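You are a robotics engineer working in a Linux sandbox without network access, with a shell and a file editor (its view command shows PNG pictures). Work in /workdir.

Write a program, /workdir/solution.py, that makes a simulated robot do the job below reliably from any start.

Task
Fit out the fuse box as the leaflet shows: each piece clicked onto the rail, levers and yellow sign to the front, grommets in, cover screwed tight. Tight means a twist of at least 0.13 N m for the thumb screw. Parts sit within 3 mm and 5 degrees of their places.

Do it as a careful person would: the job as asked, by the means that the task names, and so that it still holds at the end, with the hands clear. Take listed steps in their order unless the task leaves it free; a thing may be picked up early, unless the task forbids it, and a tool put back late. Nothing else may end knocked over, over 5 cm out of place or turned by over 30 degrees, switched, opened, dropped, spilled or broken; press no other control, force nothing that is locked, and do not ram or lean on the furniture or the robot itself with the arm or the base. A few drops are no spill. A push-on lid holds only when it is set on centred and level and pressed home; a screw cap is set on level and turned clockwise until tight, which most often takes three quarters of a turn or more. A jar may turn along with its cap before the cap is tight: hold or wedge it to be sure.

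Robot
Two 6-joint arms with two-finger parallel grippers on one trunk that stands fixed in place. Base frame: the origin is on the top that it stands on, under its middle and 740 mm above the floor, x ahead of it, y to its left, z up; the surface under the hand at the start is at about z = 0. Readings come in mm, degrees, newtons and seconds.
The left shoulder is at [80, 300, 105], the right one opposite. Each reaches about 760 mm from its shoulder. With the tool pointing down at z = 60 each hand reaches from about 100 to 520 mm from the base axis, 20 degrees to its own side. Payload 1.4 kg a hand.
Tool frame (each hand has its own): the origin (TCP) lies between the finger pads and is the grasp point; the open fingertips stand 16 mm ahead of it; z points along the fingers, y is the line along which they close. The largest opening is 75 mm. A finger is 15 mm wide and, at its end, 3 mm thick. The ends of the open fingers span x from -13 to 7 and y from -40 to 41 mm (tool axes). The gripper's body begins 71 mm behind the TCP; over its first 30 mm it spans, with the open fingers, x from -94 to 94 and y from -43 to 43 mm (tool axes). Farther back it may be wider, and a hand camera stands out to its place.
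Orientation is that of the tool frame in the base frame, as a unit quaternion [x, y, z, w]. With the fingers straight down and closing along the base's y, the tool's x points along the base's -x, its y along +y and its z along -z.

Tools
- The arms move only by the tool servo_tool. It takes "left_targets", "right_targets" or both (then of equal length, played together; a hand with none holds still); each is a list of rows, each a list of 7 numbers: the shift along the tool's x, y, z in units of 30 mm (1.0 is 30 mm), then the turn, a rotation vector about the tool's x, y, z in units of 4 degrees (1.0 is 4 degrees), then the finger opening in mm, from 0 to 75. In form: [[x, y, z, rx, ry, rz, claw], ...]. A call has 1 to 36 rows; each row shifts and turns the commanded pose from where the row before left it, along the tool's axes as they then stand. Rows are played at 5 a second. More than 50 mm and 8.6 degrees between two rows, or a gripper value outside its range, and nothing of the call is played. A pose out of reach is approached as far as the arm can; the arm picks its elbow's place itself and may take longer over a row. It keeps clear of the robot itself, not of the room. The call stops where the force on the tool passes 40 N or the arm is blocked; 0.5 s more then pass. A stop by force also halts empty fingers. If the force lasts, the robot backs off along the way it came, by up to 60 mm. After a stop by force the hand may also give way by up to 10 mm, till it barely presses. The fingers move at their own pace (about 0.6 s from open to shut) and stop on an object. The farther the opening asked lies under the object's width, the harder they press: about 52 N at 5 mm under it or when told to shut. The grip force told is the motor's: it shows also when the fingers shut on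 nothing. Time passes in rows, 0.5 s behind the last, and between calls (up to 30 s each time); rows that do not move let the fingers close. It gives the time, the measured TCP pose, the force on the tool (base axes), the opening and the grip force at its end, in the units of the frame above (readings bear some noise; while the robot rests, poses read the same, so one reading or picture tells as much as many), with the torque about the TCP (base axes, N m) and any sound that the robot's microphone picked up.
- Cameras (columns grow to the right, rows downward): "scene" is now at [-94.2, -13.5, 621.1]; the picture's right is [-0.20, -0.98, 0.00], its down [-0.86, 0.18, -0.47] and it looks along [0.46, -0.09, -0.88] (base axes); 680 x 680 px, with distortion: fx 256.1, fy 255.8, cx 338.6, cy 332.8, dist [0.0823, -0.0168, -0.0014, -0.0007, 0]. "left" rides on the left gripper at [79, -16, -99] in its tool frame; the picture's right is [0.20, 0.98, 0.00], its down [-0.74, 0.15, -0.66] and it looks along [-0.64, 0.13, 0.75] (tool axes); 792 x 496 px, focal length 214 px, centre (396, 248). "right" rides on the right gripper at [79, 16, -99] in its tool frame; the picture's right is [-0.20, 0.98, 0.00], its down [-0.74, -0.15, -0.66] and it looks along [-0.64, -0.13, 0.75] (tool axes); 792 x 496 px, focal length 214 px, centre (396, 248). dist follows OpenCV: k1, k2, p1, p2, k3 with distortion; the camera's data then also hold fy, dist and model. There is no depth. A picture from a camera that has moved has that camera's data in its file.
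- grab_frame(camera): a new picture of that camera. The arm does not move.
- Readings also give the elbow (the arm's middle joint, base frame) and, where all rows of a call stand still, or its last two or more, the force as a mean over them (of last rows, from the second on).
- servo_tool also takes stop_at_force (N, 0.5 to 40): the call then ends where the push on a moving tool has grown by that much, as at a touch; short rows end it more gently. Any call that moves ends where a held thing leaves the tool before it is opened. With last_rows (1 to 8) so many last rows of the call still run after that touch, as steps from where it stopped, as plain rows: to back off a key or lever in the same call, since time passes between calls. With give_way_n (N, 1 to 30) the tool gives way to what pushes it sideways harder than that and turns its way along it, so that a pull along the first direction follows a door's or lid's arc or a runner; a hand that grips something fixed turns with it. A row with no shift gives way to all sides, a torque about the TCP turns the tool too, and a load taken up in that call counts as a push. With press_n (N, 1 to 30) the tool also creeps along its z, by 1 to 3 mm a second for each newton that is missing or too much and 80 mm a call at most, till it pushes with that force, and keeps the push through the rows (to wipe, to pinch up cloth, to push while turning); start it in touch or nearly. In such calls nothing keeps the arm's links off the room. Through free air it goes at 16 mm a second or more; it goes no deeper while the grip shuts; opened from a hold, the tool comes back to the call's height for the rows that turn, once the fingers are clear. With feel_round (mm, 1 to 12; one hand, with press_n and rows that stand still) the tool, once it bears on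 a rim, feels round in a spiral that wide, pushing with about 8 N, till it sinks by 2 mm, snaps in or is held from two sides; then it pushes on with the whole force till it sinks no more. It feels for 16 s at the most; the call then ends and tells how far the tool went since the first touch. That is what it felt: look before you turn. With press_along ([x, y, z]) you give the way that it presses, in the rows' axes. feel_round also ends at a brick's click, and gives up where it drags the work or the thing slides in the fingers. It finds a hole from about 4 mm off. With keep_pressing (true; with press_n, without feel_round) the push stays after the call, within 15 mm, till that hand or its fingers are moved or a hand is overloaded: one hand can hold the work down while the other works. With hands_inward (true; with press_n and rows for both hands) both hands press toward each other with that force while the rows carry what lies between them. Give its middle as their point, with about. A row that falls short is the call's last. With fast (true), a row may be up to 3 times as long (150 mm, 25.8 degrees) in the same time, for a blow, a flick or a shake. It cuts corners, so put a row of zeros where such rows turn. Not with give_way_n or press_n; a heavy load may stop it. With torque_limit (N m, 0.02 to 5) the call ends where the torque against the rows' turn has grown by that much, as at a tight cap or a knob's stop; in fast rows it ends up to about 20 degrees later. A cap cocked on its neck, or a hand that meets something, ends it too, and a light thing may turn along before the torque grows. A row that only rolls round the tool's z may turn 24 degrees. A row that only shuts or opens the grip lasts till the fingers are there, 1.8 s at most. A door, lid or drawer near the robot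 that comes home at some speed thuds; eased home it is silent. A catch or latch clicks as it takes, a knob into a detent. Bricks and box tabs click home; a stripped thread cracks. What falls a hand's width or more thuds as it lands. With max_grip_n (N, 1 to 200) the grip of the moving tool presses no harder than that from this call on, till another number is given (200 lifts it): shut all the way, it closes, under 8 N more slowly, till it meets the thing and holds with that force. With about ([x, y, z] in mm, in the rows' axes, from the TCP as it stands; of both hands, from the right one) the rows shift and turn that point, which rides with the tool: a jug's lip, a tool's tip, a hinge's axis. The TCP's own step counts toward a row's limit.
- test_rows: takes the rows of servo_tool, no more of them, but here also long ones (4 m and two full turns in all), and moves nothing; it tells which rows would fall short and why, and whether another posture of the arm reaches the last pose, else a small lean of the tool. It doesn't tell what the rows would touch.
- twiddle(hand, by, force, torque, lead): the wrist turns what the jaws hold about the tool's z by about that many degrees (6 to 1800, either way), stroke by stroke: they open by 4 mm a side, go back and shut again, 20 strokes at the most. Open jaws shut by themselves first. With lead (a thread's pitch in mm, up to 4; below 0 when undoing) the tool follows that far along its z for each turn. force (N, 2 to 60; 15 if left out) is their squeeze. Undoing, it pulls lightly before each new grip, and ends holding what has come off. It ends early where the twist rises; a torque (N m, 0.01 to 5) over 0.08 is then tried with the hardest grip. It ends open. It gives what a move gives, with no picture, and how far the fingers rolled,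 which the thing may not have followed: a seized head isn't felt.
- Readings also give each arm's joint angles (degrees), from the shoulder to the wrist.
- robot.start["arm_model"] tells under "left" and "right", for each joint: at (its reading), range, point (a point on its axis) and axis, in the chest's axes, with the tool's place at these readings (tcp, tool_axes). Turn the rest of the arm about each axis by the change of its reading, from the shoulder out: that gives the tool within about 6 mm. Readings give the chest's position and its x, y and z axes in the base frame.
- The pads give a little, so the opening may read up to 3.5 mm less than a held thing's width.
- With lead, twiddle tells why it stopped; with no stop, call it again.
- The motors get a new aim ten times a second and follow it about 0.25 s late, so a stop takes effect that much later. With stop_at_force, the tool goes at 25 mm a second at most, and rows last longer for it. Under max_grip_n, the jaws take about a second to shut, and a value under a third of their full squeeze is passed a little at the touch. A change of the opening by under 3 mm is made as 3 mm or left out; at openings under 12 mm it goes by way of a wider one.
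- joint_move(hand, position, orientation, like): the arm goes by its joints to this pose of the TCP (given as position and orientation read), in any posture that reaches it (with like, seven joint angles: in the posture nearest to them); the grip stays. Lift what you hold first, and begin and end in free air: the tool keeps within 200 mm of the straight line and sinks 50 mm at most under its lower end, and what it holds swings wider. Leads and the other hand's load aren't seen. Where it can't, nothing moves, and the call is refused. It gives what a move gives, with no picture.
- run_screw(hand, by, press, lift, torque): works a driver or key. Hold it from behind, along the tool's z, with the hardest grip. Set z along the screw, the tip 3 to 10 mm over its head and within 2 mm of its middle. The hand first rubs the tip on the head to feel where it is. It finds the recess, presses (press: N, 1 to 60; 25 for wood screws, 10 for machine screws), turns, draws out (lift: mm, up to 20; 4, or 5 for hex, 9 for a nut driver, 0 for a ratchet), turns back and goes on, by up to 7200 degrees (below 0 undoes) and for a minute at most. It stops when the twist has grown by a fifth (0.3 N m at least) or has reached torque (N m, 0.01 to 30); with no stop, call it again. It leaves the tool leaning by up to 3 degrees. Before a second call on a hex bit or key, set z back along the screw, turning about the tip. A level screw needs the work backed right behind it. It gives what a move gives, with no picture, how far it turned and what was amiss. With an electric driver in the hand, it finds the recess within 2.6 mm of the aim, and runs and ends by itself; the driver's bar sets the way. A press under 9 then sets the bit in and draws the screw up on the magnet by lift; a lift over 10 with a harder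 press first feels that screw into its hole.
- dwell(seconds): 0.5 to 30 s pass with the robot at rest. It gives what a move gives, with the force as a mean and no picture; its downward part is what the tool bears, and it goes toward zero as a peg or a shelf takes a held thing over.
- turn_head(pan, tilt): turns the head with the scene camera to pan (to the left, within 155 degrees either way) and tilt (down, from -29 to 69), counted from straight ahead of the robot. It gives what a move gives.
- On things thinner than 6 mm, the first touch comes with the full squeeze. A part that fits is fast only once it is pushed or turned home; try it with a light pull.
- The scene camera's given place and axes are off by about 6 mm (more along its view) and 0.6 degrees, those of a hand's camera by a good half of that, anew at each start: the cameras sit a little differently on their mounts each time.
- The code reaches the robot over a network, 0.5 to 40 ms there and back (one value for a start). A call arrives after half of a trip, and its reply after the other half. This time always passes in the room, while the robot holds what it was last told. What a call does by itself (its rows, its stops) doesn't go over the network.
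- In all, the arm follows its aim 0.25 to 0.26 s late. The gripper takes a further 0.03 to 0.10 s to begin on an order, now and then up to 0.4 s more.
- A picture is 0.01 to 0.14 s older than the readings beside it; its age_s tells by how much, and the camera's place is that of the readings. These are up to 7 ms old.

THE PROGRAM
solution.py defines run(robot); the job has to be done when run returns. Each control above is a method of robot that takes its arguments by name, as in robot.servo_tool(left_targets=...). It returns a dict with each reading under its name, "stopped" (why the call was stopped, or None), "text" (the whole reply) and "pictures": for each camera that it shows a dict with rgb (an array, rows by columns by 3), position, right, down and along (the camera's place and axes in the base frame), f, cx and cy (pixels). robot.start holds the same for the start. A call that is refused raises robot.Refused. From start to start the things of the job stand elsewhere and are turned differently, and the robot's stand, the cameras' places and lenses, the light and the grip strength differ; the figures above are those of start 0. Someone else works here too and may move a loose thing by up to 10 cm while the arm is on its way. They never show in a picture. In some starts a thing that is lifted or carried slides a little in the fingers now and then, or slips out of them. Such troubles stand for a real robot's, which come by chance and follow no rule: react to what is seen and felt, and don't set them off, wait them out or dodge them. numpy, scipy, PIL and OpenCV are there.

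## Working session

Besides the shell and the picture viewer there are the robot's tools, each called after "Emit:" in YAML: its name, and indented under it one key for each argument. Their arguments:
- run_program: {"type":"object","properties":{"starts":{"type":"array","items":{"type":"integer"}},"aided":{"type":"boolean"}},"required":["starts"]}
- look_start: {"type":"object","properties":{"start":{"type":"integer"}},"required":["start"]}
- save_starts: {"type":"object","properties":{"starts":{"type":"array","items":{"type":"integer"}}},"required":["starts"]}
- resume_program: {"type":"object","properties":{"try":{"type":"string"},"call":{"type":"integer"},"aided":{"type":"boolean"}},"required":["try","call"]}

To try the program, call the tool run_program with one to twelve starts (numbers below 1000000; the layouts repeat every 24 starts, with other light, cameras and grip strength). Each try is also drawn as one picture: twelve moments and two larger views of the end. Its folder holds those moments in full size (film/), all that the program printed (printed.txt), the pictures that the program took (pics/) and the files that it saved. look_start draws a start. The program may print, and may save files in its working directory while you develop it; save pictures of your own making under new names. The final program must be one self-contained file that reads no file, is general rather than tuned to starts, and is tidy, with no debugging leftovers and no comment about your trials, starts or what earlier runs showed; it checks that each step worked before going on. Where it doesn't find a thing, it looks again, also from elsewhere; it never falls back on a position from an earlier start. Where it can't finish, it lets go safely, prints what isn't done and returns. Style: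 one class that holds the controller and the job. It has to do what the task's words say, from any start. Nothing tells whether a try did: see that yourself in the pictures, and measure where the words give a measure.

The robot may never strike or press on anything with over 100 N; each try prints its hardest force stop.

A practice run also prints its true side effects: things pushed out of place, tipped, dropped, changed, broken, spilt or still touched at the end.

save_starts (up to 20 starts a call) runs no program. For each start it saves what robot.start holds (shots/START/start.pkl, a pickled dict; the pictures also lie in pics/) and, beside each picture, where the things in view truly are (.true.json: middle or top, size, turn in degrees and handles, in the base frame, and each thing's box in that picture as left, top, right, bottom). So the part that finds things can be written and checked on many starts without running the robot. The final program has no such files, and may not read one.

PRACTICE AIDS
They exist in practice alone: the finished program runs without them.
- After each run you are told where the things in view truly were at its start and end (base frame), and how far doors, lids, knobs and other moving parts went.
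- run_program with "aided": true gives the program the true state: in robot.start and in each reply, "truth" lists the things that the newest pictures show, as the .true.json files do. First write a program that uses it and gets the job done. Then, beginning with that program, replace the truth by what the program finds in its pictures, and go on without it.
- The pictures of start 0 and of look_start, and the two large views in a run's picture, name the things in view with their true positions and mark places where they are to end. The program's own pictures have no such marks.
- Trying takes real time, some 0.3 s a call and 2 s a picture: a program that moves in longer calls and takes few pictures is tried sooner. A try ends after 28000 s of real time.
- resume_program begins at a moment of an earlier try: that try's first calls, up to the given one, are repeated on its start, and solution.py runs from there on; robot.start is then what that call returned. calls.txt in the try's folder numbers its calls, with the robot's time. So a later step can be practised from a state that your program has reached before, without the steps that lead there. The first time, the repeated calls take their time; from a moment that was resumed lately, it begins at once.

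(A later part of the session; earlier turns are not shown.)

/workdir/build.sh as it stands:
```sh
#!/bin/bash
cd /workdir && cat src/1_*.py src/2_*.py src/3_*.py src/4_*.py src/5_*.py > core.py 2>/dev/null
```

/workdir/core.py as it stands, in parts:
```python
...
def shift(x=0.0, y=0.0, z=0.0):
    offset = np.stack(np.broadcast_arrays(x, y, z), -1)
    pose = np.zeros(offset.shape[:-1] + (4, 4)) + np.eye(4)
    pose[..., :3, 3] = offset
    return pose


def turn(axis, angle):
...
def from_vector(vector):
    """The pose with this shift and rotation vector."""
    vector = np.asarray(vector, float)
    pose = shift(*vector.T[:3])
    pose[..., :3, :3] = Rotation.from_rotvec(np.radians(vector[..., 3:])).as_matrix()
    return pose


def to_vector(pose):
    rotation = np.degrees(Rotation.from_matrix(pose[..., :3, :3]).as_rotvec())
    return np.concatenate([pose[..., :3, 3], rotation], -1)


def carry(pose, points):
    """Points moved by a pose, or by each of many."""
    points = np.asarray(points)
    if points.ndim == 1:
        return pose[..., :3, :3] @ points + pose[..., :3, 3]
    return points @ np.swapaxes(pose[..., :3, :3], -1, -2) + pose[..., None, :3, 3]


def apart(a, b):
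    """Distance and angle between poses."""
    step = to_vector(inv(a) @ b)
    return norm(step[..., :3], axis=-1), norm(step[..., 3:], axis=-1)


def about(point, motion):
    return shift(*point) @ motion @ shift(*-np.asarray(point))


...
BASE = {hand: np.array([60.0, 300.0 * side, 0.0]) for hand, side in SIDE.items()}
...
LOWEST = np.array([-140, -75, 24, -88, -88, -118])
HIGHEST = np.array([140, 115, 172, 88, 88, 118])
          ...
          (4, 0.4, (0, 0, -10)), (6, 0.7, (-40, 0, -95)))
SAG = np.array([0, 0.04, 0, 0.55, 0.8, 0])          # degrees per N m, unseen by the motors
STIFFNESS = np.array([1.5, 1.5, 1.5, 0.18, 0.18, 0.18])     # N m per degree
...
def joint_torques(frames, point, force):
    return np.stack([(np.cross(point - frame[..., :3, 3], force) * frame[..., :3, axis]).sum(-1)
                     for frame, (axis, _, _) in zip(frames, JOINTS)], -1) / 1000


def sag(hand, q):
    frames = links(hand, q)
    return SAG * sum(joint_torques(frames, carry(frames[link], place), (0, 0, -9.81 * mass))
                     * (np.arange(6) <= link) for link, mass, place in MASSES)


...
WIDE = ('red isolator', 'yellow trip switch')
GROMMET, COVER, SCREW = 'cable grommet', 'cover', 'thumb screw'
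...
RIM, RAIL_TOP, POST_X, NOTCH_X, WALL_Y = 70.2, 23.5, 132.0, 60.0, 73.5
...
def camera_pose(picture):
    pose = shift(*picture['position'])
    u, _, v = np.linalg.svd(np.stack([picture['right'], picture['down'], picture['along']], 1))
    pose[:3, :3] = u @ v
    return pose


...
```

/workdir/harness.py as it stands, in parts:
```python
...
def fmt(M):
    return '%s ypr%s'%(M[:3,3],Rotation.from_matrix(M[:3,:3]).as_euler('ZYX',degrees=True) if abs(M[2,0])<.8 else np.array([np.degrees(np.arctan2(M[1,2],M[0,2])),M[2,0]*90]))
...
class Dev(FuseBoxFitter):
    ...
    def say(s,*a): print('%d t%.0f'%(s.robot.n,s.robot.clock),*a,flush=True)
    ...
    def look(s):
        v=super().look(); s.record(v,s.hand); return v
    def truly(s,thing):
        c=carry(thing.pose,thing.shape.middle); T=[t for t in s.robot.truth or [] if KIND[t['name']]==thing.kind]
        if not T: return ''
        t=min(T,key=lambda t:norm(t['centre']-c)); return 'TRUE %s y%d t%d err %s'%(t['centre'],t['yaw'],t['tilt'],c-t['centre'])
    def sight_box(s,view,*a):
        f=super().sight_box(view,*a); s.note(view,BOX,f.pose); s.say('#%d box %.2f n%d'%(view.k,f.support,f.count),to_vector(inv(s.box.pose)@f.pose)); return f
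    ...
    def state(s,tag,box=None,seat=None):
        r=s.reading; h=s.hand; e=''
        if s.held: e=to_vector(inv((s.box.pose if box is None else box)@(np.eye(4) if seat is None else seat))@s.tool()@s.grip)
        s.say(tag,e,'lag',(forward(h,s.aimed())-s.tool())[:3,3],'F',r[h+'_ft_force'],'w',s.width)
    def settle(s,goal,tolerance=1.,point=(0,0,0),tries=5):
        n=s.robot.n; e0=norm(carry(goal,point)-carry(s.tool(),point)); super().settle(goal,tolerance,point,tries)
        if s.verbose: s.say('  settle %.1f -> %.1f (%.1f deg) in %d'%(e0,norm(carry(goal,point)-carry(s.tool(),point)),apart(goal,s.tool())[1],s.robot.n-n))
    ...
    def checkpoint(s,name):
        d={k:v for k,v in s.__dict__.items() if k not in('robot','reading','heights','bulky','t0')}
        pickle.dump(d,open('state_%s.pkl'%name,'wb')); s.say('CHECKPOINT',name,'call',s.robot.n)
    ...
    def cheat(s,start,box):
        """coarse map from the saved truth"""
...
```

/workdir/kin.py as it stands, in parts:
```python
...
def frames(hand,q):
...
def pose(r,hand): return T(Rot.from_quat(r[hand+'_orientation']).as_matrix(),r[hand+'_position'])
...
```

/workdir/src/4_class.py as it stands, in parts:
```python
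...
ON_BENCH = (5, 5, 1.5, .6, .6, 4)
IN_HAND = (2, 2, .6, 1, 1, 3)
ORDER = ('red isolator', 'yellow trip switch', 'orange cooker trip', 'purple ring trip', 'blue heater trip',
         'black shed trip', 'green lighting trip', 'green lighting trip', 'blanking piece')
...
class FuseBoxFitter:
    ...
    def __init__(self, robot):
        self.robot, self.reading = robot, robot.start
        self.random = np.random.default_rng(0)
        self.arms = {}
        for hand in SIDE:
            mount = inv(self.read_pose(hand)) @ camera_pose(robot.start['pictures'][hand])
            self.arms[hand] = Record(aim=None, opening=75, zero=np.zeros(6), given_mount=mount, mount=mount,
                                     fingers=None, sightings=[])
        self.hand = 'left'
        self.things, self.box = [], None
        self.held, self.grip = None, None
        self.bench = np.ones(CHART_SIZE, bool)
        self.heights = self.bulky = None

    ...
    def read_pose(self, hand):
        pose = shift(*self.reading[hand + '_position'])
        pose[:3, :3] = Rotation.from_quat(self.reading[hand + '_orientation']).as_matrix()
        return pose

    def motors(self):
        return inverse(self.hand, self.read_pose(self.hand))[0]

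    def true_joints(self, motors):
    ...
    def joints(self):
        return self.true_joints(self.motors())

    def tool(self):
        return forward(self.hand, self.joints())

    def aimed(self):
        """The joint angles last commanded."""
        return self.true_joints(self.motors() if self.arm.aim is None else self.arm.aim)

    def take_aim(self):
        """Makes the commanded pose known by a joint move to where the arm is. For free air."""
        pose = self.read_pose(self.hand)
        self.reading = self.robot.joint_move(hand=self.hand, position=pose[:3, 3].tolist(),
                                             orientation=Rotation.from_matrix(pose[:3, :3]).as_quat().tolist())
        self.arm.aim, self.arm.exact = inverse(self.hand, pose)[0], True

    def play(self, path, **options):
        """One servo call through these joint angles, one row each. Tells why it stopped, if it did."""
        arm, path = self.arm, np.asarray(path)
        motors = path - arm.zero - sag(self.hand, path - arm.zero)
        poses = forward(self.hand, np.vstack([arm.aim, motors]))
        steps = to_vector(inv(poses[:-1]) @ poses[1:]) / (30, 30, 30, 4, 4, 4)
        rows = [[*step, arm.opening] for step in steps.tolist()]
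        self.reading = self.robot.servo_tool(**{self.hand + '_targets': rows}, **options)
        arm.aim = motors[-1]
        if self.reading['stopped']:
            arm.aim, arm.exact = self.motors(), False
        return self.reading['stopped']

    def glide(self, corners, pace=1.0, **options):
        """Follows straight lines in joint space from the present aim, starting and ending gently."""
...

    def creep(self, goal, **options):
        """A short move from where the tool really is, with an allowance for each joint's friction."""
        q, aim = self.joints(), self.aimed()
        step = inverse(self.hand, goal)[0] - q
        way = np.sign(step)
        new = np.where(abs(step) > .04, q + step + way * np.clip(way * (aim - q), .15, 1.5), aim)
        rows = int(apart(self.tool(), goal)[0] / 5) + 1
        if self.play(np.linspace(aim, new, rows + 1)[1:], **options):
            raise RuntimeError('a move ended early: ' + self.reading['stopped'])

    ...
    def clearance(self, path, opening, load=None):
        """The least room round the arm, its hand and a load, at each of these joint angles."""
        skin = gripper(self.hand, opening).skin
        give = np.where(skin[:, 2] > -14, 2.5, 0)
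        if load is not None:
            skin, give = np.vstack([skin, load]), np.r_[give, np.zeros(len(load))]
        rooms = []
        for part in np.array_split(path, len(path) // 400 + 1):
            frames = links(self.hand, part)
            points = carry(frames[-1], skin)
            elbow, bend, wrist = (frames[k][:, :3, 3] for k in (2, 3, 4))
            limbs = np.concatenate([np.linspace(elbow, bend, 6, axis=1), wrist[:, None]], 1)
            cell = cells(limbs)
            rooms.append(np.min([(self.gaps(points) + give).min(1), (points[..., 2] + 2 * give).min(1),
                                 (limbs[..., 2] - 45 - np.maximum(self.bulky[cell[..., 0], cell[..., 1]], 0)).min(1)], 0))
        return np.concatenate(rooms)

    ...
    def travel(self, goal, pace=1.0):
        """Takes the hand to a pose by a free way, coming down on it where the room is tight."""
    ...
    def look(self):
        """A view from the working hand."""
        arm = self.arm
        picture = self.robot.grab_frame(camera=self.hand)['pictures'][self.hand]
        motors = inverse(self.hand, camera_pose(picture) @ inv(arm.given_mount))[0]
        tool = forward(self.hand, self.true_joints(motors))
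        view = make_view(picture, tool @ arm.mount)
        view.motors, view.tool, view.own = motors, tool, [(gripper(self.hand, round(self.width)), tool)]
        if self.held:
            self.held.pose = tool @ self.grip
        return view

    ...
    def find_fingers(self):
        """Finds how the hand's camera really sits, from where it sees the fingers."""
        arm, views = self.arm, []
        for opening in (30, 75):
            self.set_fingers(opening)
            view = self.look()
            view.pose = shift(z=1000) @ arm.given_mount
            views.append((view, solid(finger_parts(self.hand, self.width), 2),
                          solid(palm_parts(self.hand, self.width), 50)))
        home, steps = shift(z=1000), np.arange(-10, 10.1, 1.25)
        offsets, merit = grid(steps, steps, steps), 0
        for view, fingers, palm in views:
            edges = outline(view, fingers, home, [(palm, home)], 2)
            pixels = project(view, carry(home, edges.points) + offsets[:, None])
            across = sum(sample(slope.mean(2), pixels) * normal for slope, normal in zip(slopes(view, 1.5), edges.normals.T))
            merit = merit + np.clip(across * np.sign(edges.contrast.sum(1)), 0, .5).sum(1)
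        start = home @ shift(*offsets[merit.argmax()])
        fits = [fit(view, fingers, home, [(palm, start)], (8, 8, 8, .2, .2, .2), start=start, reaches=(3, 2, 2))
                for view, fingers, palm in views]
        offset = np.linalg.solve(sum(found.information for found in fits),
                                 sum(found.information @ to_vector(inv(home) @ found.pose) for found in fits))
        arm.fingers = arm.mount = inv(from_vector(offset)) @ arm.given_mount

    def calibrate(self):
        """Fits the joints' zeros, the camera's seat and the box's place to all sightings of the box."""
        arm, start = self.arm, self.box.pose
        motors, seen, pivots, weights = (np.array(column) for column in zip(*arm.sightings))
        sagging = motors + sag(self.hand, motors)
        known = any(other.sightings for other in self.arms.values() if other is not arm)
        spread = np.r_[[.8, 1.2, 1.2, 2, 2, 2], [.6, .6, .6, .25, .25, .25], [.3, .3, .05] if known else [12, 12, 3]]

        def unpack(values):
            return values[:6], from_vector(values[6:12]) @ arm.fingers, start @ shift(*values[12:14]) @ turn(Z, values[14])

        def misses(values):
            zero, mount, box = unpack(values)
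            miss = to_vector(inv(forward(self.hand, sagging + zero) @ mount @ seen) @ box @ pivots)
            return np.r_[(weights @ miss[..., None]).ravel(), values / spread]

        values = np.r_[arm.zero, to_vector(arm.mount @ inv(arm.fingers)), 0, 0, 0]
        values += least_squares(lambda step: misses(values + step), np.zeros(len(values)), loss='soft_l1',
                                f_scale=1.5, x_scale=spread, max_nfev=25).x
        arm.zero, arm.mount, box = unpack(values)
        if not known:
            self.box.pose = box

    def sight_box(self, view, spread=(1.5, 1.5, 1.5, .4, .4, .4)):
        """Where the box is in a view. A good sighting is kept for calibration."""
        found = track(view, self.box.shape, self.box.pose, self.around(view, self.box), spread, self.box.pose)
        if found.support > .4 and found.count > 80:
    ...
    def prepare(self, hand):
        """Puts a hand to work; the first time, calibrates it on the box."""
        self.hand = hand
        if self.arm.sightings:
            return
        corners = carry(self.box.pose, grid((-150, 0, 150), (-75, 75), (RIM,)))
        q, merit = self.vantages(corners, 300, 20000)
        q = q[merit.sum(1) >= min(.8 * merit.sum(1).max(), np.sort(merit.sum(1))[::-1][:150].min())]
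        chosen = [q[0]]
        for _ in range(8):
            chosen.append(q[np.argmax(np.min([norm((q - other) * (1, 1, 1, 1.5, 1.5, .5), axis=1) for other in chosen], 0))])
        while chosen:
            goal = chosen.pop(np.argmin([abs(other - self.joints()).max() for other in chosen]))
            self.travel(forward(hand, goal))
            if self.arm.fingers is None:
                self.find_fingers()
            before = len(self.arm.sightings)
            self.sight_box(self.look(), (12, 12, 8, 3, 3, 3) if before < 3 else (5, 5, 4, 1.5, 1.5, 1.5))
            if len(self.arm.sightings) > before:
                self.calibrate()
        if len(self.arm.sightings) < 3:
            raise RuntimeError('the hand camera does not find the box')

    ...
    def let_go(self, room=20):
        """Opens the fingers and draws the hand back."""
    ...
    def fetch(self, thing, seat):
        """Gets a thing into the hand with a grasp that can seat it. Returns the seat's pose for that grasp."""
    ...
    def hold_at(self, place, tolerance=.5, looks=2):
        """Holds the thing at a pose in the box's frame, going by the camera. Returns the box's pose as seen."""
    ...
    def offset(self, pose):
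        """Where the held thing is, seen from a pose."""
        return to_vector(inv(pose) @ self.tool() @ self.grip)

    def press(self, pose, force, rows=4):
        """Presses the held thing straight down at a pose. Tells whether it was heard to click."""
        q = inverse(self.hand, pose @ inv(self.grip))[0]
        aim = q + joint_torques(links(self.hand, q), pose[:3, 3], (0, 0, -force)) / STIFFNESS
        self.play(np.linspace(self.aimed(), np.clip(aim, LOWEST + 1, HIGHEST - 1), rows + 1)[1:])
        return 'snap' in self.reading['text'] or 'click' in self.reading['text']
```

View /workdir/v/a.png

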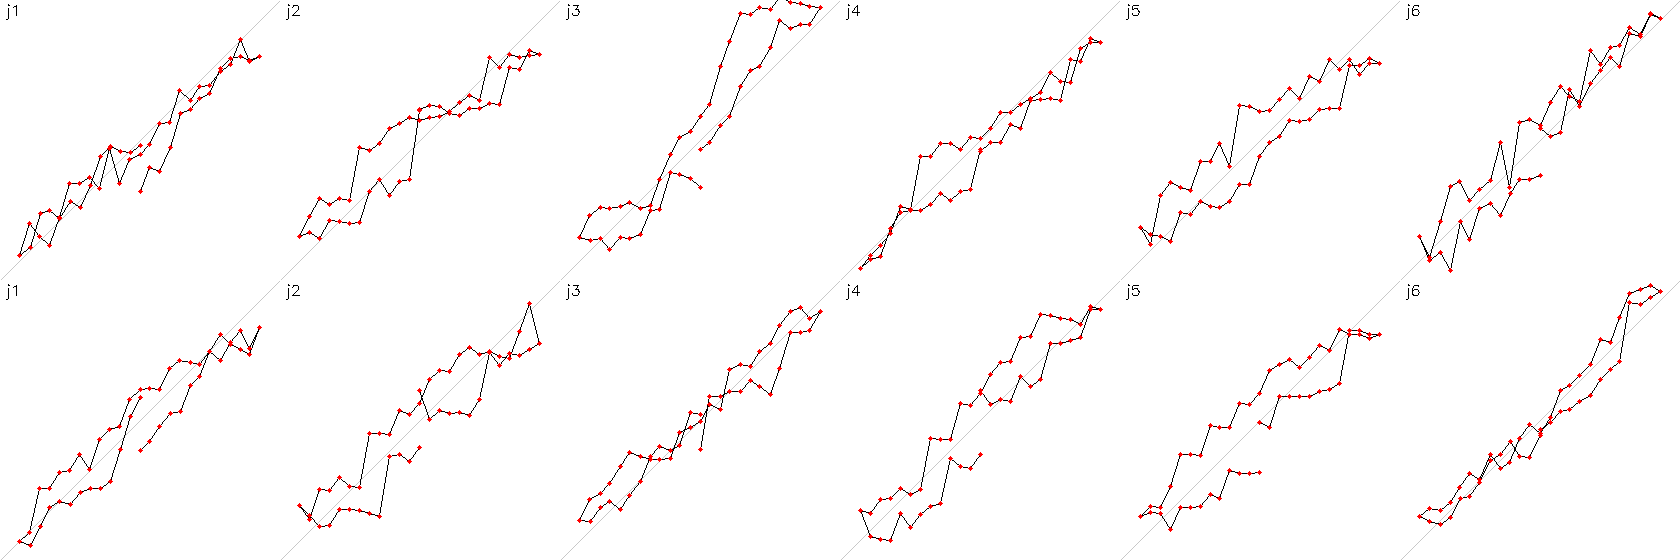

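```bash
cd /workdir
python - <<'E'
import re
p='src/1_geometry.py'; s=open(p).read()
s=s.replace("SAG = np.array([0, 0.04, 0, 0.55, 0.8, 0]) ","SAG = np.array([0, 0.06, 0, 0.52, 1.1, 0]) ")
open(p,'w').write(s)
p='src/4_class.py'; s=open(p).read()
s=s.replace("""given_mount=mount, mount=mount,
                                     fingers=None, sightings=[])""","""stand=np.eye(4), flange=np.eye(4),
                                     given_mount=mount, mount=mount, errors=np.zeros(15), sightings=[])""")
s=s.replace("inverse(self.hand, self.read_pose(self.hand))[0]","INV(self.hand, self.read_pose(self.hand))[0]")
s=s.replace("self.arm.aim, self.arm.exact = inverse(self.hand, pose)[0], True","self.arm.aim, self.arm.exact = self.motors_at(pose), True")
s=s.replace("poses = forward(self.hand, np.vstack([arm.aim, motors]))","poses = FWD(self.hand, np.vstack([arm.aim, motors]))")
s=s.replace("motors = inverse(self.hand, camera_pose(picture) @ inv(arm.given_mount))[0]","motors = self.motors_at(camera_pose(picture) @ inv(arm.given_mount))")
a=s.index("    def calibrate(self)"); b=s.index("    def sight_box")
s=s[:a]+'''    def calibrate(self):
        """Fits the arm's errors, and with the first arm the box's place, to all sightings of the box."""
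        arm, start = self.arm, self.box.pose
        motors, seen, pivots, weights = (np.array(column) for column in zip(*arm.sightings))
        sagging = motors + sag(self.hand, motors)
        known = any(other.sightings for other in self.arms.values() if other is not arm)
        spread = np.r_[[.8, 1.2, 1.2, 2, 2, 2], [1.5, .6, 1.2], [1, 1, 1, .3, .4, .3],
                       [.3, .3, .05] if known else [12, 12, 3]]

        def unpack(values):
            stand = about(BASE[self.hand], from_vector([0, 0, *values[6:9], 0]))
            return values[:6], stand, from_vector(values[9:15]), start @ shift(*values[15:17]) @ turn(Z, values[17])

        def misses(values):
            zero, stand, flange, box = unpack(values)
            camera = stand @ FWD(self.hand, sagging + zero) @ flange @ arm.mount
            return np.r_[(weights @ to_vector(inv(camera @ seen) @ box @ pivots)[..., None]).ravel(), values / spread]

        values = np.r_[arm.errors, 0, 0, 0]
        values += least_squares(lambda step: misses(values + step), np.zeros(len(values)), loss='soft_l1',
                                f_scale=1.5, x_scale=spread, max_nfev=25).x
        arm.errors, (arm.zero, arm.stand, arm.flange, box) = values[:15], unpack(values)
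        if not known:
            self.box.pose = box

'''+s[b:]
s=s.replace("arm.fingers = arm.mount = inv(","arm.mount = inv(")
s=s.replace("if self.arm.fingers is None:","if self.arm.mount is self.arm.given_mount:")
s=s.replace("forward(self.hand, ","self.forward(").replace("inverse(self.hand, ","self.inverse(").replace("links(self.hand, ","self.links(").replace("self.travel(forward(hand, goal))","self.travel(self.forward(goal))")
s=s.replace("FWD(","forward(")
s=s.replace("""    def motors(self):
        return INV(self.hand, self.read_pose(self.hand))[0]
""","""    def motors_at(self, read_pose):
        return inverse(self.hand, read_pose)[0]

    def motors(self):
        return self.motors_at(self.read_pose(self.hand))

    def links(self, q):
        return [self.arm.stand @ frame for frame in links(self.hand, q)]

    def forward(self, q):
        return self.arm.stand @ forward(self.hand, q) @ self.arm.flange

    def inverse(self, pose):
        return inverse(self.hand, inv(self.arm.stand) @ pose @ inv(self.arm.flange))
""")
s=s.replace("points = carry(frames[-1], skin)","points = carry(frames[-1] @ self.arm.flange, skin)")
a=s.index("    def creep(self"); b=s.index("    def settle")
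s=s[:a]+'''    def creep(self, goal):
        """A short move from where the tool really is, with an allowance for each joint's friction."""
        q, aim = self.joints(), self.aimed()
        step = self.inverse(goal)[0] - q
        way = np.sign(step)
        new = np.where(abs(step) > .1, q + step + way * np.clip(way * (aim - q), .05, .8), aim)
        if self.play(np.linspace(aim, new, int(apart(self.tool(), goal)[0] / 5) + 2)[1:]):
            raise RuntimeError('a move ended early: ' + self.reading['stopped'])

'''+s[b:]
a=s.index("    def press(self")
s=s[:a]+'''    def press(self, pose, force, rows=4, point=(0, 0, 0)):
        """Aims the held thing at a pose and beyond, so that a point of it presses with a force in the pose's axes.

        Tells whether it was heard to click.
        """
        q = self.inverse(pose @ inv(self.grip))[0]
        aim = q + joint_torques(self.links(q), carry(pose, point), pose[:3, :3] @ force) / STIFFNESS
        self.play(np.linspace(self.aimed(), np.clip(aim, LOWEST + 1, HIGHEST - 1), rows + 1)[1:])
        return 'snap' in self.reading['text'] or 'click' in self.reading['text']
'''
s=s.replace("IN_HAND = (2, 2, .6, 1, 1, 3)","IN_HAND = (2, 2, .4, .3, .3, 3)")
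open(p,'w').write(s)
p='harness.py'; s=open(p).read()
s=s.replace("(forward(h,s.aimed())-s.tool())","(s.forward(s.aimed())-s.tool())")
open(p,'w').write(s)
E
./build.sh; grep -n "INV\|fingers is\|\.fingers" core.py
cat > solution.py <<'E'
import sys
sys.path.insert(0,'/workdir')
from harness import *
def run(robot):
    s=Dev(robot); start=int(os.getcwd().split('start')[-1]); s.verbose=True
    s.cheat(start,shift(280,350)@turn(Z,-90))
    for h in ('right','left'):
        s.hand=h; s.take_aim(); s.glide([np.array([0 if h=='left' else -80,-45,120,50,0,0.])])
    s.prepare('left'); s.say('errors',s.arm.errors,fmt(s.box.pose))
    s.checkpoint('cal')
    first=lambda kind:[t for t in s.things if t.kind==kind and not t.seated][0]
    if start==3:
      x=99
      for kind in ORDER[:3]:
        w=36 if kind in WIDE else 18; seat=shift(x-w/2,0,RAIL_TOP-4); x-=w
        t=first(kind)
        seat=s.fetch(t,seat)
        s.travel(s.box.pose@shift(-14,0,22)@seat@inv(s.grip),.7)
        s.checkpoint('hover%d'%x)
        box=s.hold_at(shift(-3,0,18)@seat,1.5,1); s.state('hover',box,seat)
        hook=lambda y,z:shift(-1.3,y,z)@seat@about((0,18,0),turn(X,3.5))
        box=s.hold_at(hook(-3,8),1,1); s.state('over',box,seat)
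        side=0 if x==63 else 1.5
        s.press(box@hook(-3,4),(side,0,-2)); s.state('touch',box,seat)
        s.press(box@hook(0,2),(side,3,-2)); s.state('hook',box,seat)
        s.press(box@shift(-1.3,0,1)@seat,(side,2,-4)); s.state('level',box,seat)
        s.look(); s.say(s.truly(t))
        for F in (10,18,24,30,36):
            c=s.press(box@shift(-1.3)@seat,(side,0,-F)); s.state('press %d'%F,box,seat)
            if c: break
        s.press(box@seat,(0,0,0)); s.state('relaxed',box,seat)
        if kind==ORDER[2] and c:
            s.checkpoint('snapped')
            for dx in (-3,-6,-10,0):
                s.press(box@seat,(dx,0,0)); s.state('slide %d'%dx,box,seat); s.look(); s.say(s.truly(t))
        s.let_go(12); t.seated=True; v=s.look(); s.say(s.truly(t))
    elif start==27:
      for x in (60,-60):
        t=first(GROMMET); seat=s.fetch(t,shift(x,WALL_Y,43.2))
        s.travel(s.box.pose@shift(z=42)@seat@inv(s.grip),.7)
        s.checkpoint('grommet%d'%x)
        hook=lambda x,z:seat@shift(x,0,z)@about((-12,0,5),turn(Y,10))
        box=s.hold_at(hook(-3,37),1.5,1); s.state('hover',box,seat)
        box=s.hold_at(hook(-3,34),.7,1); s.state('over',box,seat)
        s.press(box@hook(-3,22),(0,0,-2)); s.state('touch',box,seat)
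        s.press(box@hook(0,20),(3,0,-2)); s.state('hook',box,seat)
        s.press(box@seat@shift(z=17),(2,0,-3)); s.state('level',box,seat)
        s.look(); s.say(s.truly(t))
        s.press(box@seat@shift(z=9),(0,0,-3)); s.state('half',box,seat)
        if s.offset(box@seat)[2]>17: s.say('blocked'); break
        for F in (3,8,14,20,26,32):
            c=s.press(box@seat,(0,0,-F)); s.state('press %d'%F,box,seat)
            if c: break
        s.press(box@seat,(0,0,0)); s.state('relaxed',box,seat)
        s.let_go(12); t.seated=True; v=s.look(); s.say(s.truly(t))
    else:
      t=first(COVER); seat=s.fetch(t,shift(z=RIM))
      s.travel(s.box.pose@shift(z=32)@seat@inv(s.grip),.6)
      s.checkpoint('cover')
      box=s.hold_at(shift(z=16)@seat,1,1); s.state('hover',box,seat)
      box=s.hold_at(shift(z=6)@seat,.7,1); s.state('over',box,seat)
      s.press(box@seat,(0,0,-3)); s.state('press',box,seat); s.press(box@seat,(0,0,0)); s.state('relaxed',box,seat)
      s.let_go(12); t.seated=True; v=s.look(); s.say(s.truly(t))
      t=first(SCREW); seat=s.fetch(t,shift(POST_X,0,RIM-7))
      s.travel(s.box.pose@shift(z=25)@seat@inv(s.grip),.6)
      s.checkpoint('screw')
      box=s.hold_at(shift(z=18)@seat,1,1); s.state('hover',box,seat)
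      box=s.hold_at(shift(z=14)@seat,.5,1); s.state('over',box,seat)
      s.checkpoint('screw_over')
      s.press(box@shift(z=8)@seat,(0,0,-2)); s.state('down',box,seat)
      s.look(); s.checkpoint('screw_in'); s.say(s.truly(t))
    s.say('real',time.time()-s.t0)
E
```

```text
(no output)
```

Emit:
run_program:
  starts: [3,27,51]
  aided: true

```text
start 3: the program ran to its end; ended at 298 s after 224 calls; force stops 0; side effects: none; picture: runs/013_start3/film.png
truly, at the start (base frame, mm): cable grommet middle [335.0, -82.0, 13.0], turned -92.0 degrees; cable grommet middle [295.0, -104.0, 13.0], turned -104.0 degrees; fuse box cover middle [230.0, 88.0, 10.0], turned -17.0 degrees; isolator middle [224.0, 823.0, 18.0], turned -111.0 degrees; trip switch middle [79.0, 514.0, 18.0], turned 18.0 degrees; cooker trip middle [251.0, 706.0, 9.0], turned 125.0 degrees; ring trip middle [217.0, 591.0, 9.0], turned 57.0 degrees; heater trip middle [134.0, 758.0, 9.0], turned 6.0 degrees; shed trip middle [343.0, 619.0, 9.0], turned -176.0 degrees; lighting trip middle [461.0, 690.0, 9.0], turned -113.0 degrees; lighting trip middle [410.0, 837.0, 9.0], turned -54.0 degrees; blanking piece middle [414.0, 511.0, 9.0], turned -119.0 degrees; thumb screw middle [220.0, -63.0, 19.0], turned -90.0 degrees; thumb screw middle [220.0, -117.0, 19.0], turned -90.0 degrees; leaflet middle [579.0, 400.0, 133.0], turned -90.0 degrees
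truly, at the end (base frame, mm): cable grommet middle [335.0, -82.0, 13.0], turned -92.0 degrees; cable grommet middle [295.0, -104.0, 13.0], turned -104.0 degrees; fuse box cover middle [230.0, 88.0, 10.0], turned -17.0 degrees; isolator middle [285.0, 269.0, 55.0], turned -90.0 degrees; trip switch middle [285.0, 305.0, 55.0], turned -90.0 degrees; cooker trip middle [285.0, 332.0, 55.0], turned -90.0 degrees; ring trip middle [217.0, 591.0, 9.0], turned 57.0 degrees; heater trip middle [134.0, 758.0, 9.0], turned 6.0 degrees; shed trip middle [343.0, 619.0, 9.0], turned -176.0 degrees; lighting trip middle [461.0, 690.0, 9.0], turned -113.0 degrees; blanking piece middle [414.0, 511.0, 9.0], turned -119.0 degrees; thumb screw middle [220.0, -63.0, 19.0], turned -90.0 degrees; thumb screw middle [220.0, -117.0, 19.0], turned -90.0 degrees; leaflet middle [579.0, 400.0, 133.0], turned -90.0 degrees
6 -0.   0.6  0.2] facing 7.8 TRUE [92.0, 616.0, 35.0] y-126 t0 err [-1.9 -0.  -0.1]
183 t255 plan orange cooker trip left cost 3.8 lean 0 w 45 final 0.0s
185 t258 #37 see orange cooker trip True 0.89 moved [-0.2  0.6  0.1 -0.3 -0.  -0.6] facing 14.6 TRUE [92.0, 616.0, 35.0] y-126 t0 err [-1.2 -0.3 -0. ]
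188 t261   settle 4.1 -> 2.0 (0.3 deg) in 2
191 t263   settle 2.4 -> 1.3 (0.3 deg) in 2
195 t273 CHECKPOINT hover9 call 195
196 t273 #38 grip 0.60 n109 [ 1.5  0.2  6.   0.1 -1.7  0. ] w 44.4
196 t273 #38 box 0.85 n227 [ 0.6  1.1 -0.   0.1 -0.  -0.2]
199 t276   settle 3.3 -> 0.8 (0.4 deg) in 2
199 t276 hover [-2.4 -0.1 17.6 -0.  -0.3 -0.2] lag [ 1.5 -0.9  1.8] F [-2.2, -2.1, -3.3] w 44.4
200 t276 #39 grip 0.66 n120 [-0.6  0.2  0.9 -0.   0.2  0.1] w 44.4
200 t276 #39 box 0.84 n241 [-0.3  0.5  0.1  0.1 -0.1  0. ]
205 t280   settle 1.7 -> 0.6 (0.2 deg) in 4
205 t280 over [-1.7 -3.   7.4  3.3 -0.  -0.1] lag [ 2.  -0.9  1.5] F [-1.0, -0.5, -1.6] w 44.4
206 t282 touch [ 1.5 -6.6  3.2  2.9 -0.6 -0.1] lag [-0.6 -4.2 -1.8] F [2.2, 1.5, 2.9] w 44.4
207 t283 hook [ 1.1  3.6  1.7  4.3 -0.9  0.2] lag [17.5 -0.8  3. ] F [-4.5, 0.0, 1.6] w 44.4
208 t284 level [ 1.4  3.4  1.2  0.8 -0.7 -0.1] lag [ 8.8 -0.6 -2.2] F [0.3, 2.0, 4.6] w 44.4
209 t284 TRUE [285.0, 333.0, 56.0] y-90 t2 err [-0.4 -0.5 -0.3]
210 t286 press 10 [ 0.5  1.4  0.4  0.3 -0.4  0. ] lag [ -9.8  -0.7 -12.4] F [0.3, 0.6, 9.4] w 44.4
211 t287 press 18 [-0.8  1.2 -0.6  0.3 -0.3  0. ] lag [-15.5   2.3 -21.6] F [0.4, 1.1, 16.6] w 44.4
   [212] heard: snap
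212 t288 press 24 [ 0.8  0.6 -1.3 -0.1 -0.3  0. ] lag [-20.2   6.9 -28.2] F [0.5, 0.8, 21.2] w 44.4
213 t290 relaxed [ 1.9  1.4 -0.1  0.2 -0.5  0. ] lag [-1.2  1.3  0.1] F [1.2, -0.6, -1.0] w 44.4
213 t290 CHECKPOINT snapped call 213
214 t291 slide -3 [-0.7  1.9 -0.3  0.2 -0.   0.2] lag [ 2.3 14.  -1.5] F [1.0, -3.2, -0.3] w 44.4
215 t291 TRUE [285.0, 332.0, 55.0] y-90 t0 err [-1.4  1.9 -0.6]
216 t292 slide -6 [-1.7  1.9 -0.2  0.2  0.5  0.2] lag [ 6.1 28.5 -2.3] F [2.3, -3.2, 1.9] w 44.4
217 t292 TRUE [285.0, 332.0, 55.0] y-90 t0 err [-1.5  3.1 -0.7]
218 t294 slide -10 [-3.6  1.4 -0.5  0.1  1.   0.4] lag [11.3 47.5 -1.5] F [-0.9, -8.8, 0.9] w 44.4
219 t294 TRUE [285.0, 332.0, 55.0] y-90 t0 err [-1.5  4.2 -1. ]
220 t295 slide 0 [ 0.7  1.9 -0.1  0.3  0.1  0.2] lag [-1.6  0.8  0.1] F [0.6, -0.7, 2.4] w 44.4
221 t295 TRUE [285.0, 332.0, 55.0] y-90 t0 err [-1.6  0.5 -0.6]
224 t298 TRUE [285.0, 332.0, 55.0] y-90 t0 err [ 0.1 -0.1 -0.5]
224 t298 real 259.65355110168457

start 27: the program ran to its end; ended at 131 s after 95 calls; force stops 0; side effects: none; picture: runs/013_start27/film.png
truly, at the start (base frame, mm): cable grommet middle [335.0, -82.0, 13.0], turned -92.0 degrees; cable grommet middle [295.0, -104.0, 13.0], turned -104.0 degrees; fuse box cover middle [230.0, 88.0, 10.0], turned -17.0 degrees; isolator middle [224.0, 823.0, 18.0], turned -111.0 degrees; trip switch middle [79.0, 514.0, 18.0], turned 18.0 degrees; cooker trip middle [251.0, 706.0, 9.0], turned 125.0 degrees; ring trip middle [217.0, 591.0, 9.0], turned 57.0 degrees; heater trip middle [134.0, 758.0, 9.0], turned 6.0 degrees; shed trip middle [343.0, 619.0, 9.0], turned -176.0 degrees; lighting trip middle [461.0, 690.0, 9.0], turned -113.0 degrees; lighting trip middle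 [410.0, 837.0, 9.0], turned -54.0 degrees; blanking piece middle [414.0, 511.0, 9.0], turned -119.0 degrees; thumb screw middle [220.0, -63.0, 19.0], turned -90.0 degrees; thumb screw middle [220.0, -117.0, 19.0], turned -90.0 degrees; leaflet middle [579.0, 400.0, 133.0], turned -90.0 degrees
truly, at the end (base frame, mm): cable grommet middle [358.0, 290.0, 56.0], turned -90.0 degrees; cable grommet middle [358.0, 410.0, 56.0], turned 90.0 degrees; fuse box cover middle [230.0, 88.0, 10.0], turned -17.0 degrees; isolator middle [224.0, 823.0, 18.0], turned -111.0 degrees; trip switch middle [79.0, 514.0, 18.0], turned 18.0 degrees; cooker trip middle [251.0, 706.0, 9.0], turned 125.0 degrees; ring trip middle [217.0, 591.0, 9.0], turned 57.0 degrees; heater trip middle [134.0, 758.0, 9.0], turned 6.0 degrees; shed trip middle [343.0, 619.0, 9.0], turned -176.0 degrees; lighting trip middle [461.0, 690.0, 9.0], turned -113.0 degrees; blanking piece middle [414.0, 511.0, 9.0], turned -119.0 degrees; thumb screw middle [220.0, -63.0, 19.0], turned -90.0 degrees; thumb screw middle [220.0, -117.0, 19.0], turned -90.0 degrees; leaflet middle [579.0, 400.0, 133.0], turned -90.0 degrees
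ess 20 [-0.8 -0.9 -1.  -0.5  0.7 -0.1] lag [-18.6   9.3 -31. ] F [0.4, -1.4, 17.3] w 12.9
56 t80 press 26 [-0.7 -1.6 -1.9 -0.7  0.7 -0.3] lag [-24.6  12.3 -38.9] F [-1.0, -2.1, 23.2] w 12.9
57 t82 press 32 [-1.  -3.7 -5.9 -1.4  0.9 -0.3] lag [-29.6  15.  -43.3] F [1.0, -3.3, 25.3] w 12.9
58 t83 relaxed [ 1.4 -0.4  0.6 -0.1  0.1 -0.2] lag [ 0.3  1.5 -0.6] F [-2.1, -0.6, -0.8] w 12.9
61 t86 TRUE [358.0, 290.0, 56.0] y-90 t0 err [ 0.3 -1.1  0.9]
61 t86 plan cable grommet left cost 3.3 lean -22 w 13.5 final 0.0s
63 t90 #17 see cable grommet True 0.77 moved [ 1.5 -1.2 -0.3  0.1  0.  -0.1] facing 0.0 TRUE [295.0, -104.0, 13.0] y-104 t0 err [-1.5 -1.2 -0.1]
66 t93   settle 2.3 -> 2.4 (0.3 deg) in 2
69 t96   settle 2.0 -> 1.4 (0.1 deg) in 2
73 t108 CHECKPOINT grommet-60 call 73
74 t108 #18 grip 0.82 n47 [-1.4  0.2 -0.6 -0.   1.4  0. ] w 12.9
74 t108 #18 box 0.85 n290 [-0.7  0.9  0.2 -0.1  0.  -0. ]
77 t111   settle 2.1 -> 1.2 (0.2 deg) in 2
77 t111 hover [-3.8 -0.3 33.8  0.1 10.1 -0.2] lag [-1.1 -0.2  2.8] F [-2.2, -0.8, -1.3] w 12.9
78 t111 #19 grip 0.81 n51 [-0.6  0.   0.2  0.   1.4  0. ] w 12.9
78 t111 #19 box 0.84 n290 [-0.5  0.7  0.3 -0.1 -0.2 -0. ]
80 t113   settle 1.6 -> 0.5 (0.3 deg) in 1
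80 t113 over [-4.2 -0.2 31.5 -0.2 10.1 -0.2] lag [-0.4 -0.1  1.9] F [0.5, 0.0, 0.7] w 12.9
81 t114 touch [-5.   1.  22.  -0.  10.3 -0. ] lag [-1.3 -1.6 -5.7] F [0.8, 0.7, 3.6] w 12.9
82 t116 hook [ 1.1  0.5 20.   0.4  9.4  0. ] lag [ 0.2  9.5 -5.2] F [0.2, -3.1, 4.0] w 12.9
83 t117 level [ 0.6  0.9 10.7  1.   0.4  0.2] lag [-1.9  5.3  2.2] F [4.0, -0.5, 2.4] w 12.9
84 t117 TRUE [358.0, 410.0, 67.0] y90 t2 err [ 0.8  3.8 -0.1]
85 t119 half [-0.6  0.8  4.4  0.6  0.4  0.3] lag [-3.2 -2.3 -1.2] F [0.9, 0.9, 0.5] w 12.9
86 t120 press 3 [-0.1  0.8  0.5  0.6  0.2  0.3] lag [-3.3 -2.7 -6.3] F [2.2, 0.4, 4.7] w 12.9
87 t121 press 8 [-0.5  0.7 -0.5  0.2  0.2  0. ] lag [ -9.8  -6.9 -14.6] F [-0.4, 0.4, 8.5] w 12.9
88 t123 press 14 [-1.3  1.1 -0.9  0.3  0.5  0.1] lag [-17.8 -11.8 -24.8] F [1.0, 1.3, 14.0] w 12.9
89 t124 press 20 [-1.8  1.1 -1.4  0.2  0.7 -0.1] lag [-26.5 -17.2 -34.2] F [1.0, 0.7, 19.1] w 12.9
90 t125 press 26 [-2.3  3.2 -4.2  0.8  1.1  0.2] lag [-33.7 -22.6 -40.7] F [-0.3, 1.0, 23.0] w 12.9
91 t127 press 32 [-3.6  5.3 -7.1  1.4  1.6  0.1] lag [-41.2 -27.4 -46.3] F [-1.0, 1.3, 26.8] w 12.9
92 t128 relaxed [0.5 0.8 0.6 0.  0.2 0.1] lag [ 0.8 -0.6 -0.7] F [1.3, 0.5, 0.1] w 12.9
95 t131 TRUE [358.0, 410.0, 56.0] y90 t0 err [-0.4  2.6  1. ]
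95 t131 real 113.0311062335968

start 51: the program ran to its end; ended at 111 s after 76 calls; force stops 0; side effects: fb screw0 is still touched; picture: runs/013_start51/film.png
truly, at the start (base frame, mm): cable grommet middle [335.0, -82.0, 13.0], turned -92.0 degrees; cable grommet middle [295.0, -104.0, 13.0], turned -104.0 degrees; fuse box cover middle [230.0, 88.0, 10.0], turned -17.0 degrees; isolator middle [224.0, 823.0, 18.0], turned -111.0 degrees; trip switch middle [79.0, 514.0, 18.0], turned 18.0 degrees; cooker trip middle [251.0, 706.0, 9.0], turned 125.0 degrees; ring trip middle [217.0, 591.0, 9.0], turned 57.0 degrees; heater trip middle [134.0, 758.0, 9.0], turned 6.0 degrees; shed trip middle [343.0, 619.0, 9.0], turned -176.0 degrees; lighting trip middle [461.0, 690.0, 9.0], turned -113.0 degrees; lighting trip middle [410.0, 837.0, 9.0], turned -54.0 degrees; blanking piece middle [414.0, 511.0, 9.0], turned -119.0 degrees; thumb screw middle [220.0, -63.0, 19.0], turned -90.0 degrees; thumb screw middle [220.0, -117.0, 19.0], turned -90.0 degrees; leaflet middle [579.0, 400.0, 133.0], turned -90.0 degrees
truly, at the end (base frame, mm): cable grommet middle [335.0, -82.0, 13.0], turned -92.0 degrees; cable grommet middle [295.0, -104.0, 13.0], turned -104.0 degrees; fuse box cover middle [288.0, 349.0, 80.0], turned -90.0 degrees; isolator middle [224.0, 823.0, 18.0], turned -111.0 degrees; trip switch middle [79.0, 514.0, 18.0], turned 18.0 degrees; ring trip middle [217.0, 591.0, 9.0], turned 57.0 degrees; heater trip middle [134.0, 758.0, 9.0], turned 6.0 degrees; lighting trip middle [461.0, 690.0, 9.0], turned -113.0 degrees; blanking piece middle [414.0, 511.0, 9.0], turned -119.0 degrees; thumb screw middle [286.0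, 216.0, 90.0], turned 74.0 degrees; thumb screw middle [220.0, -117.0, 19.0], turned -90.0 degrees; leaflet middle [579.0, 400.0, 133.0], turned -90.0 degrees
2 t36 #9 box 0.80 n497 [ 0.3  0.   0.1 -0.2 -0.2 -0.2]
24 t38 #10 box 0.81 n291 [ 0.5 -0.   0.1  0.  -0.2  0. ]
26 t41 #11 box 0.77 n390 [-0.7  0.7 -0.3  0.1  0.1  0. ]
26 t41 errors [-0.   0.4  0.2 -0.6  0.2  0.2  0.7 -0.1 -1.1 -0.5 -1.6 -0.3 -0.2 -0.1  0.1] [284.6 349.4   0. ] ypr[-89.9   0.    0. ]
26 t41 CHECKPOINT cal call 26
26 t41 plan cover left cost 4.2 lean 0 w 12 final 0.1s
28 t47 #12 see cover True 0.76 moved [ 0.7 -1.7  0.7 -0.1 -0.2 -0.5] facing 2.6 TRUE [230.0, 88.0, 10.0] y-17 t0 err [ 0.1 -1.8  0.7]
30 t50   settle 2.2 -> 0.7 (0.4 deg) in 1
33 t52   settle 2.7 -> 1.3 (0.3 deg) in 2
36 t62 CHECKPOINT cover call 36
37 t62 #13 grip 0.80 n271 [ 0.5 -0.6 -0.6 -0.4  0.1  0.1] w 12.5
37 t62 #13 box 0.85 n131 [-0.3  0.4 -0.4  0.1  0.   0.1]
43 t67   settle 2.5 -> 1.8 (0.2 deg) in 5
43 t67 hover [-0.1  0.5 14.3  0.  -0.1 -0.1] lag [-2.   2.6  5.5] F [-1.2, -0.1, -4.6] w 12.5
44 t67 #14 grip 0.81 n274 [ 0.5 -0.  -0.1 -0.1 -0.  -0. ] w 12.5
44 t67 #14 box 0.66 n118 [-0.3 -0.7  0.2  0.   0.   0.1]
49 t72   settle 1.4 -> 0.5 (0.2 deg) in 4
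49 t72 over [-0.2  0.3  6.3  0.2 -0.2 -0. ] lag [-0.6  1.   3.3] F [-1.9, -0.1, -2.2] w 12.5
50 t73 press [ 0.2  2.8 -0.6  0.4 -0.2 -0. ] lag [-0.7 -1.9 -3.9] F [-0.6, -0.4, 3.1] w 12.5
51 t74 relaxed [ 0.   2.4 -0.2  0.2 -0.1 -0. ] lag [-2.3  0.  -0.1] F [0.9, -0.6, 1.6] w 12.5
54 t78 TRUE [288.0, 349.0, 80.0] y-90 t0 err [-1.7  0.7  0.3]
54 t78 plan thumb screw left cost 4.9 lean -45 w 18.6 final 0.1s
56 t83 #16 see thumb screw True 0.70 moved [ 2.1 -0.1 -0.6  0.   0.   0.2] facing 0.0 TRUE [220.0, -63.0, 19.0] y-90 t0 err [-1.6 -1.4 -1.1]
58 t86   settle 3.9 -> 0.7 (0.5 deg) in 1
61 t88   settle 3.2 -> 2.1 (0.7 deg) in 2
65 t104 CHECKPOINT screw call 65
66 t104 #17 grip 0.85 n37 [-2.   0.1 -0.9  0.   1.   0. ] w 17.9
66 t104 #17 box 0.41 n74 [-0.1  0.2 -0.7 -0.  -0.  -0. ]
67 t105   settle 0.8 -> 0.8 (0.4 deg) in 0
67 t105 hover [ 0.6  0.4 17.6 -0.2 -0.2  0.3] lag [-0.2 -0.4 -0.1] F [0.2, -3.8, 1.2] w 17.9
68 t105 #18 grip 0.79 n33 [-0.1  0.1  0.   0.  -0.1  0. ] w 17.9
68 t105 #18 box 0.41 n75 [-0.4  0.3 -1.1  0.   0.   0.1]
74 t110   settle 0.9 -> 0.8 (0.7 deg) in 5
74 t110 over [-0.2 -0.8 14.1 -0.3  0.2  0.6] lag [-0.3 -1.9  1.6] F [-0.1, 1.9, -1.1] w 17.9
74 t110 CHECKPOINT screw_over call 74
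75 t111 down [-0.2  0.1 10.  -0.1  0.5 -0.1] lag [-3.  -0.2 -8.2] F [-1.4, -2.3, 3.8] w 17.9
76 t111 CHECKPOINT screw_in call 76
76 t111 TRUE [286.0, 216.0, 90.0] y74 t2 err [ 0.2 -0.3 -2.7]
76 t111 real 97.7826156616211
```

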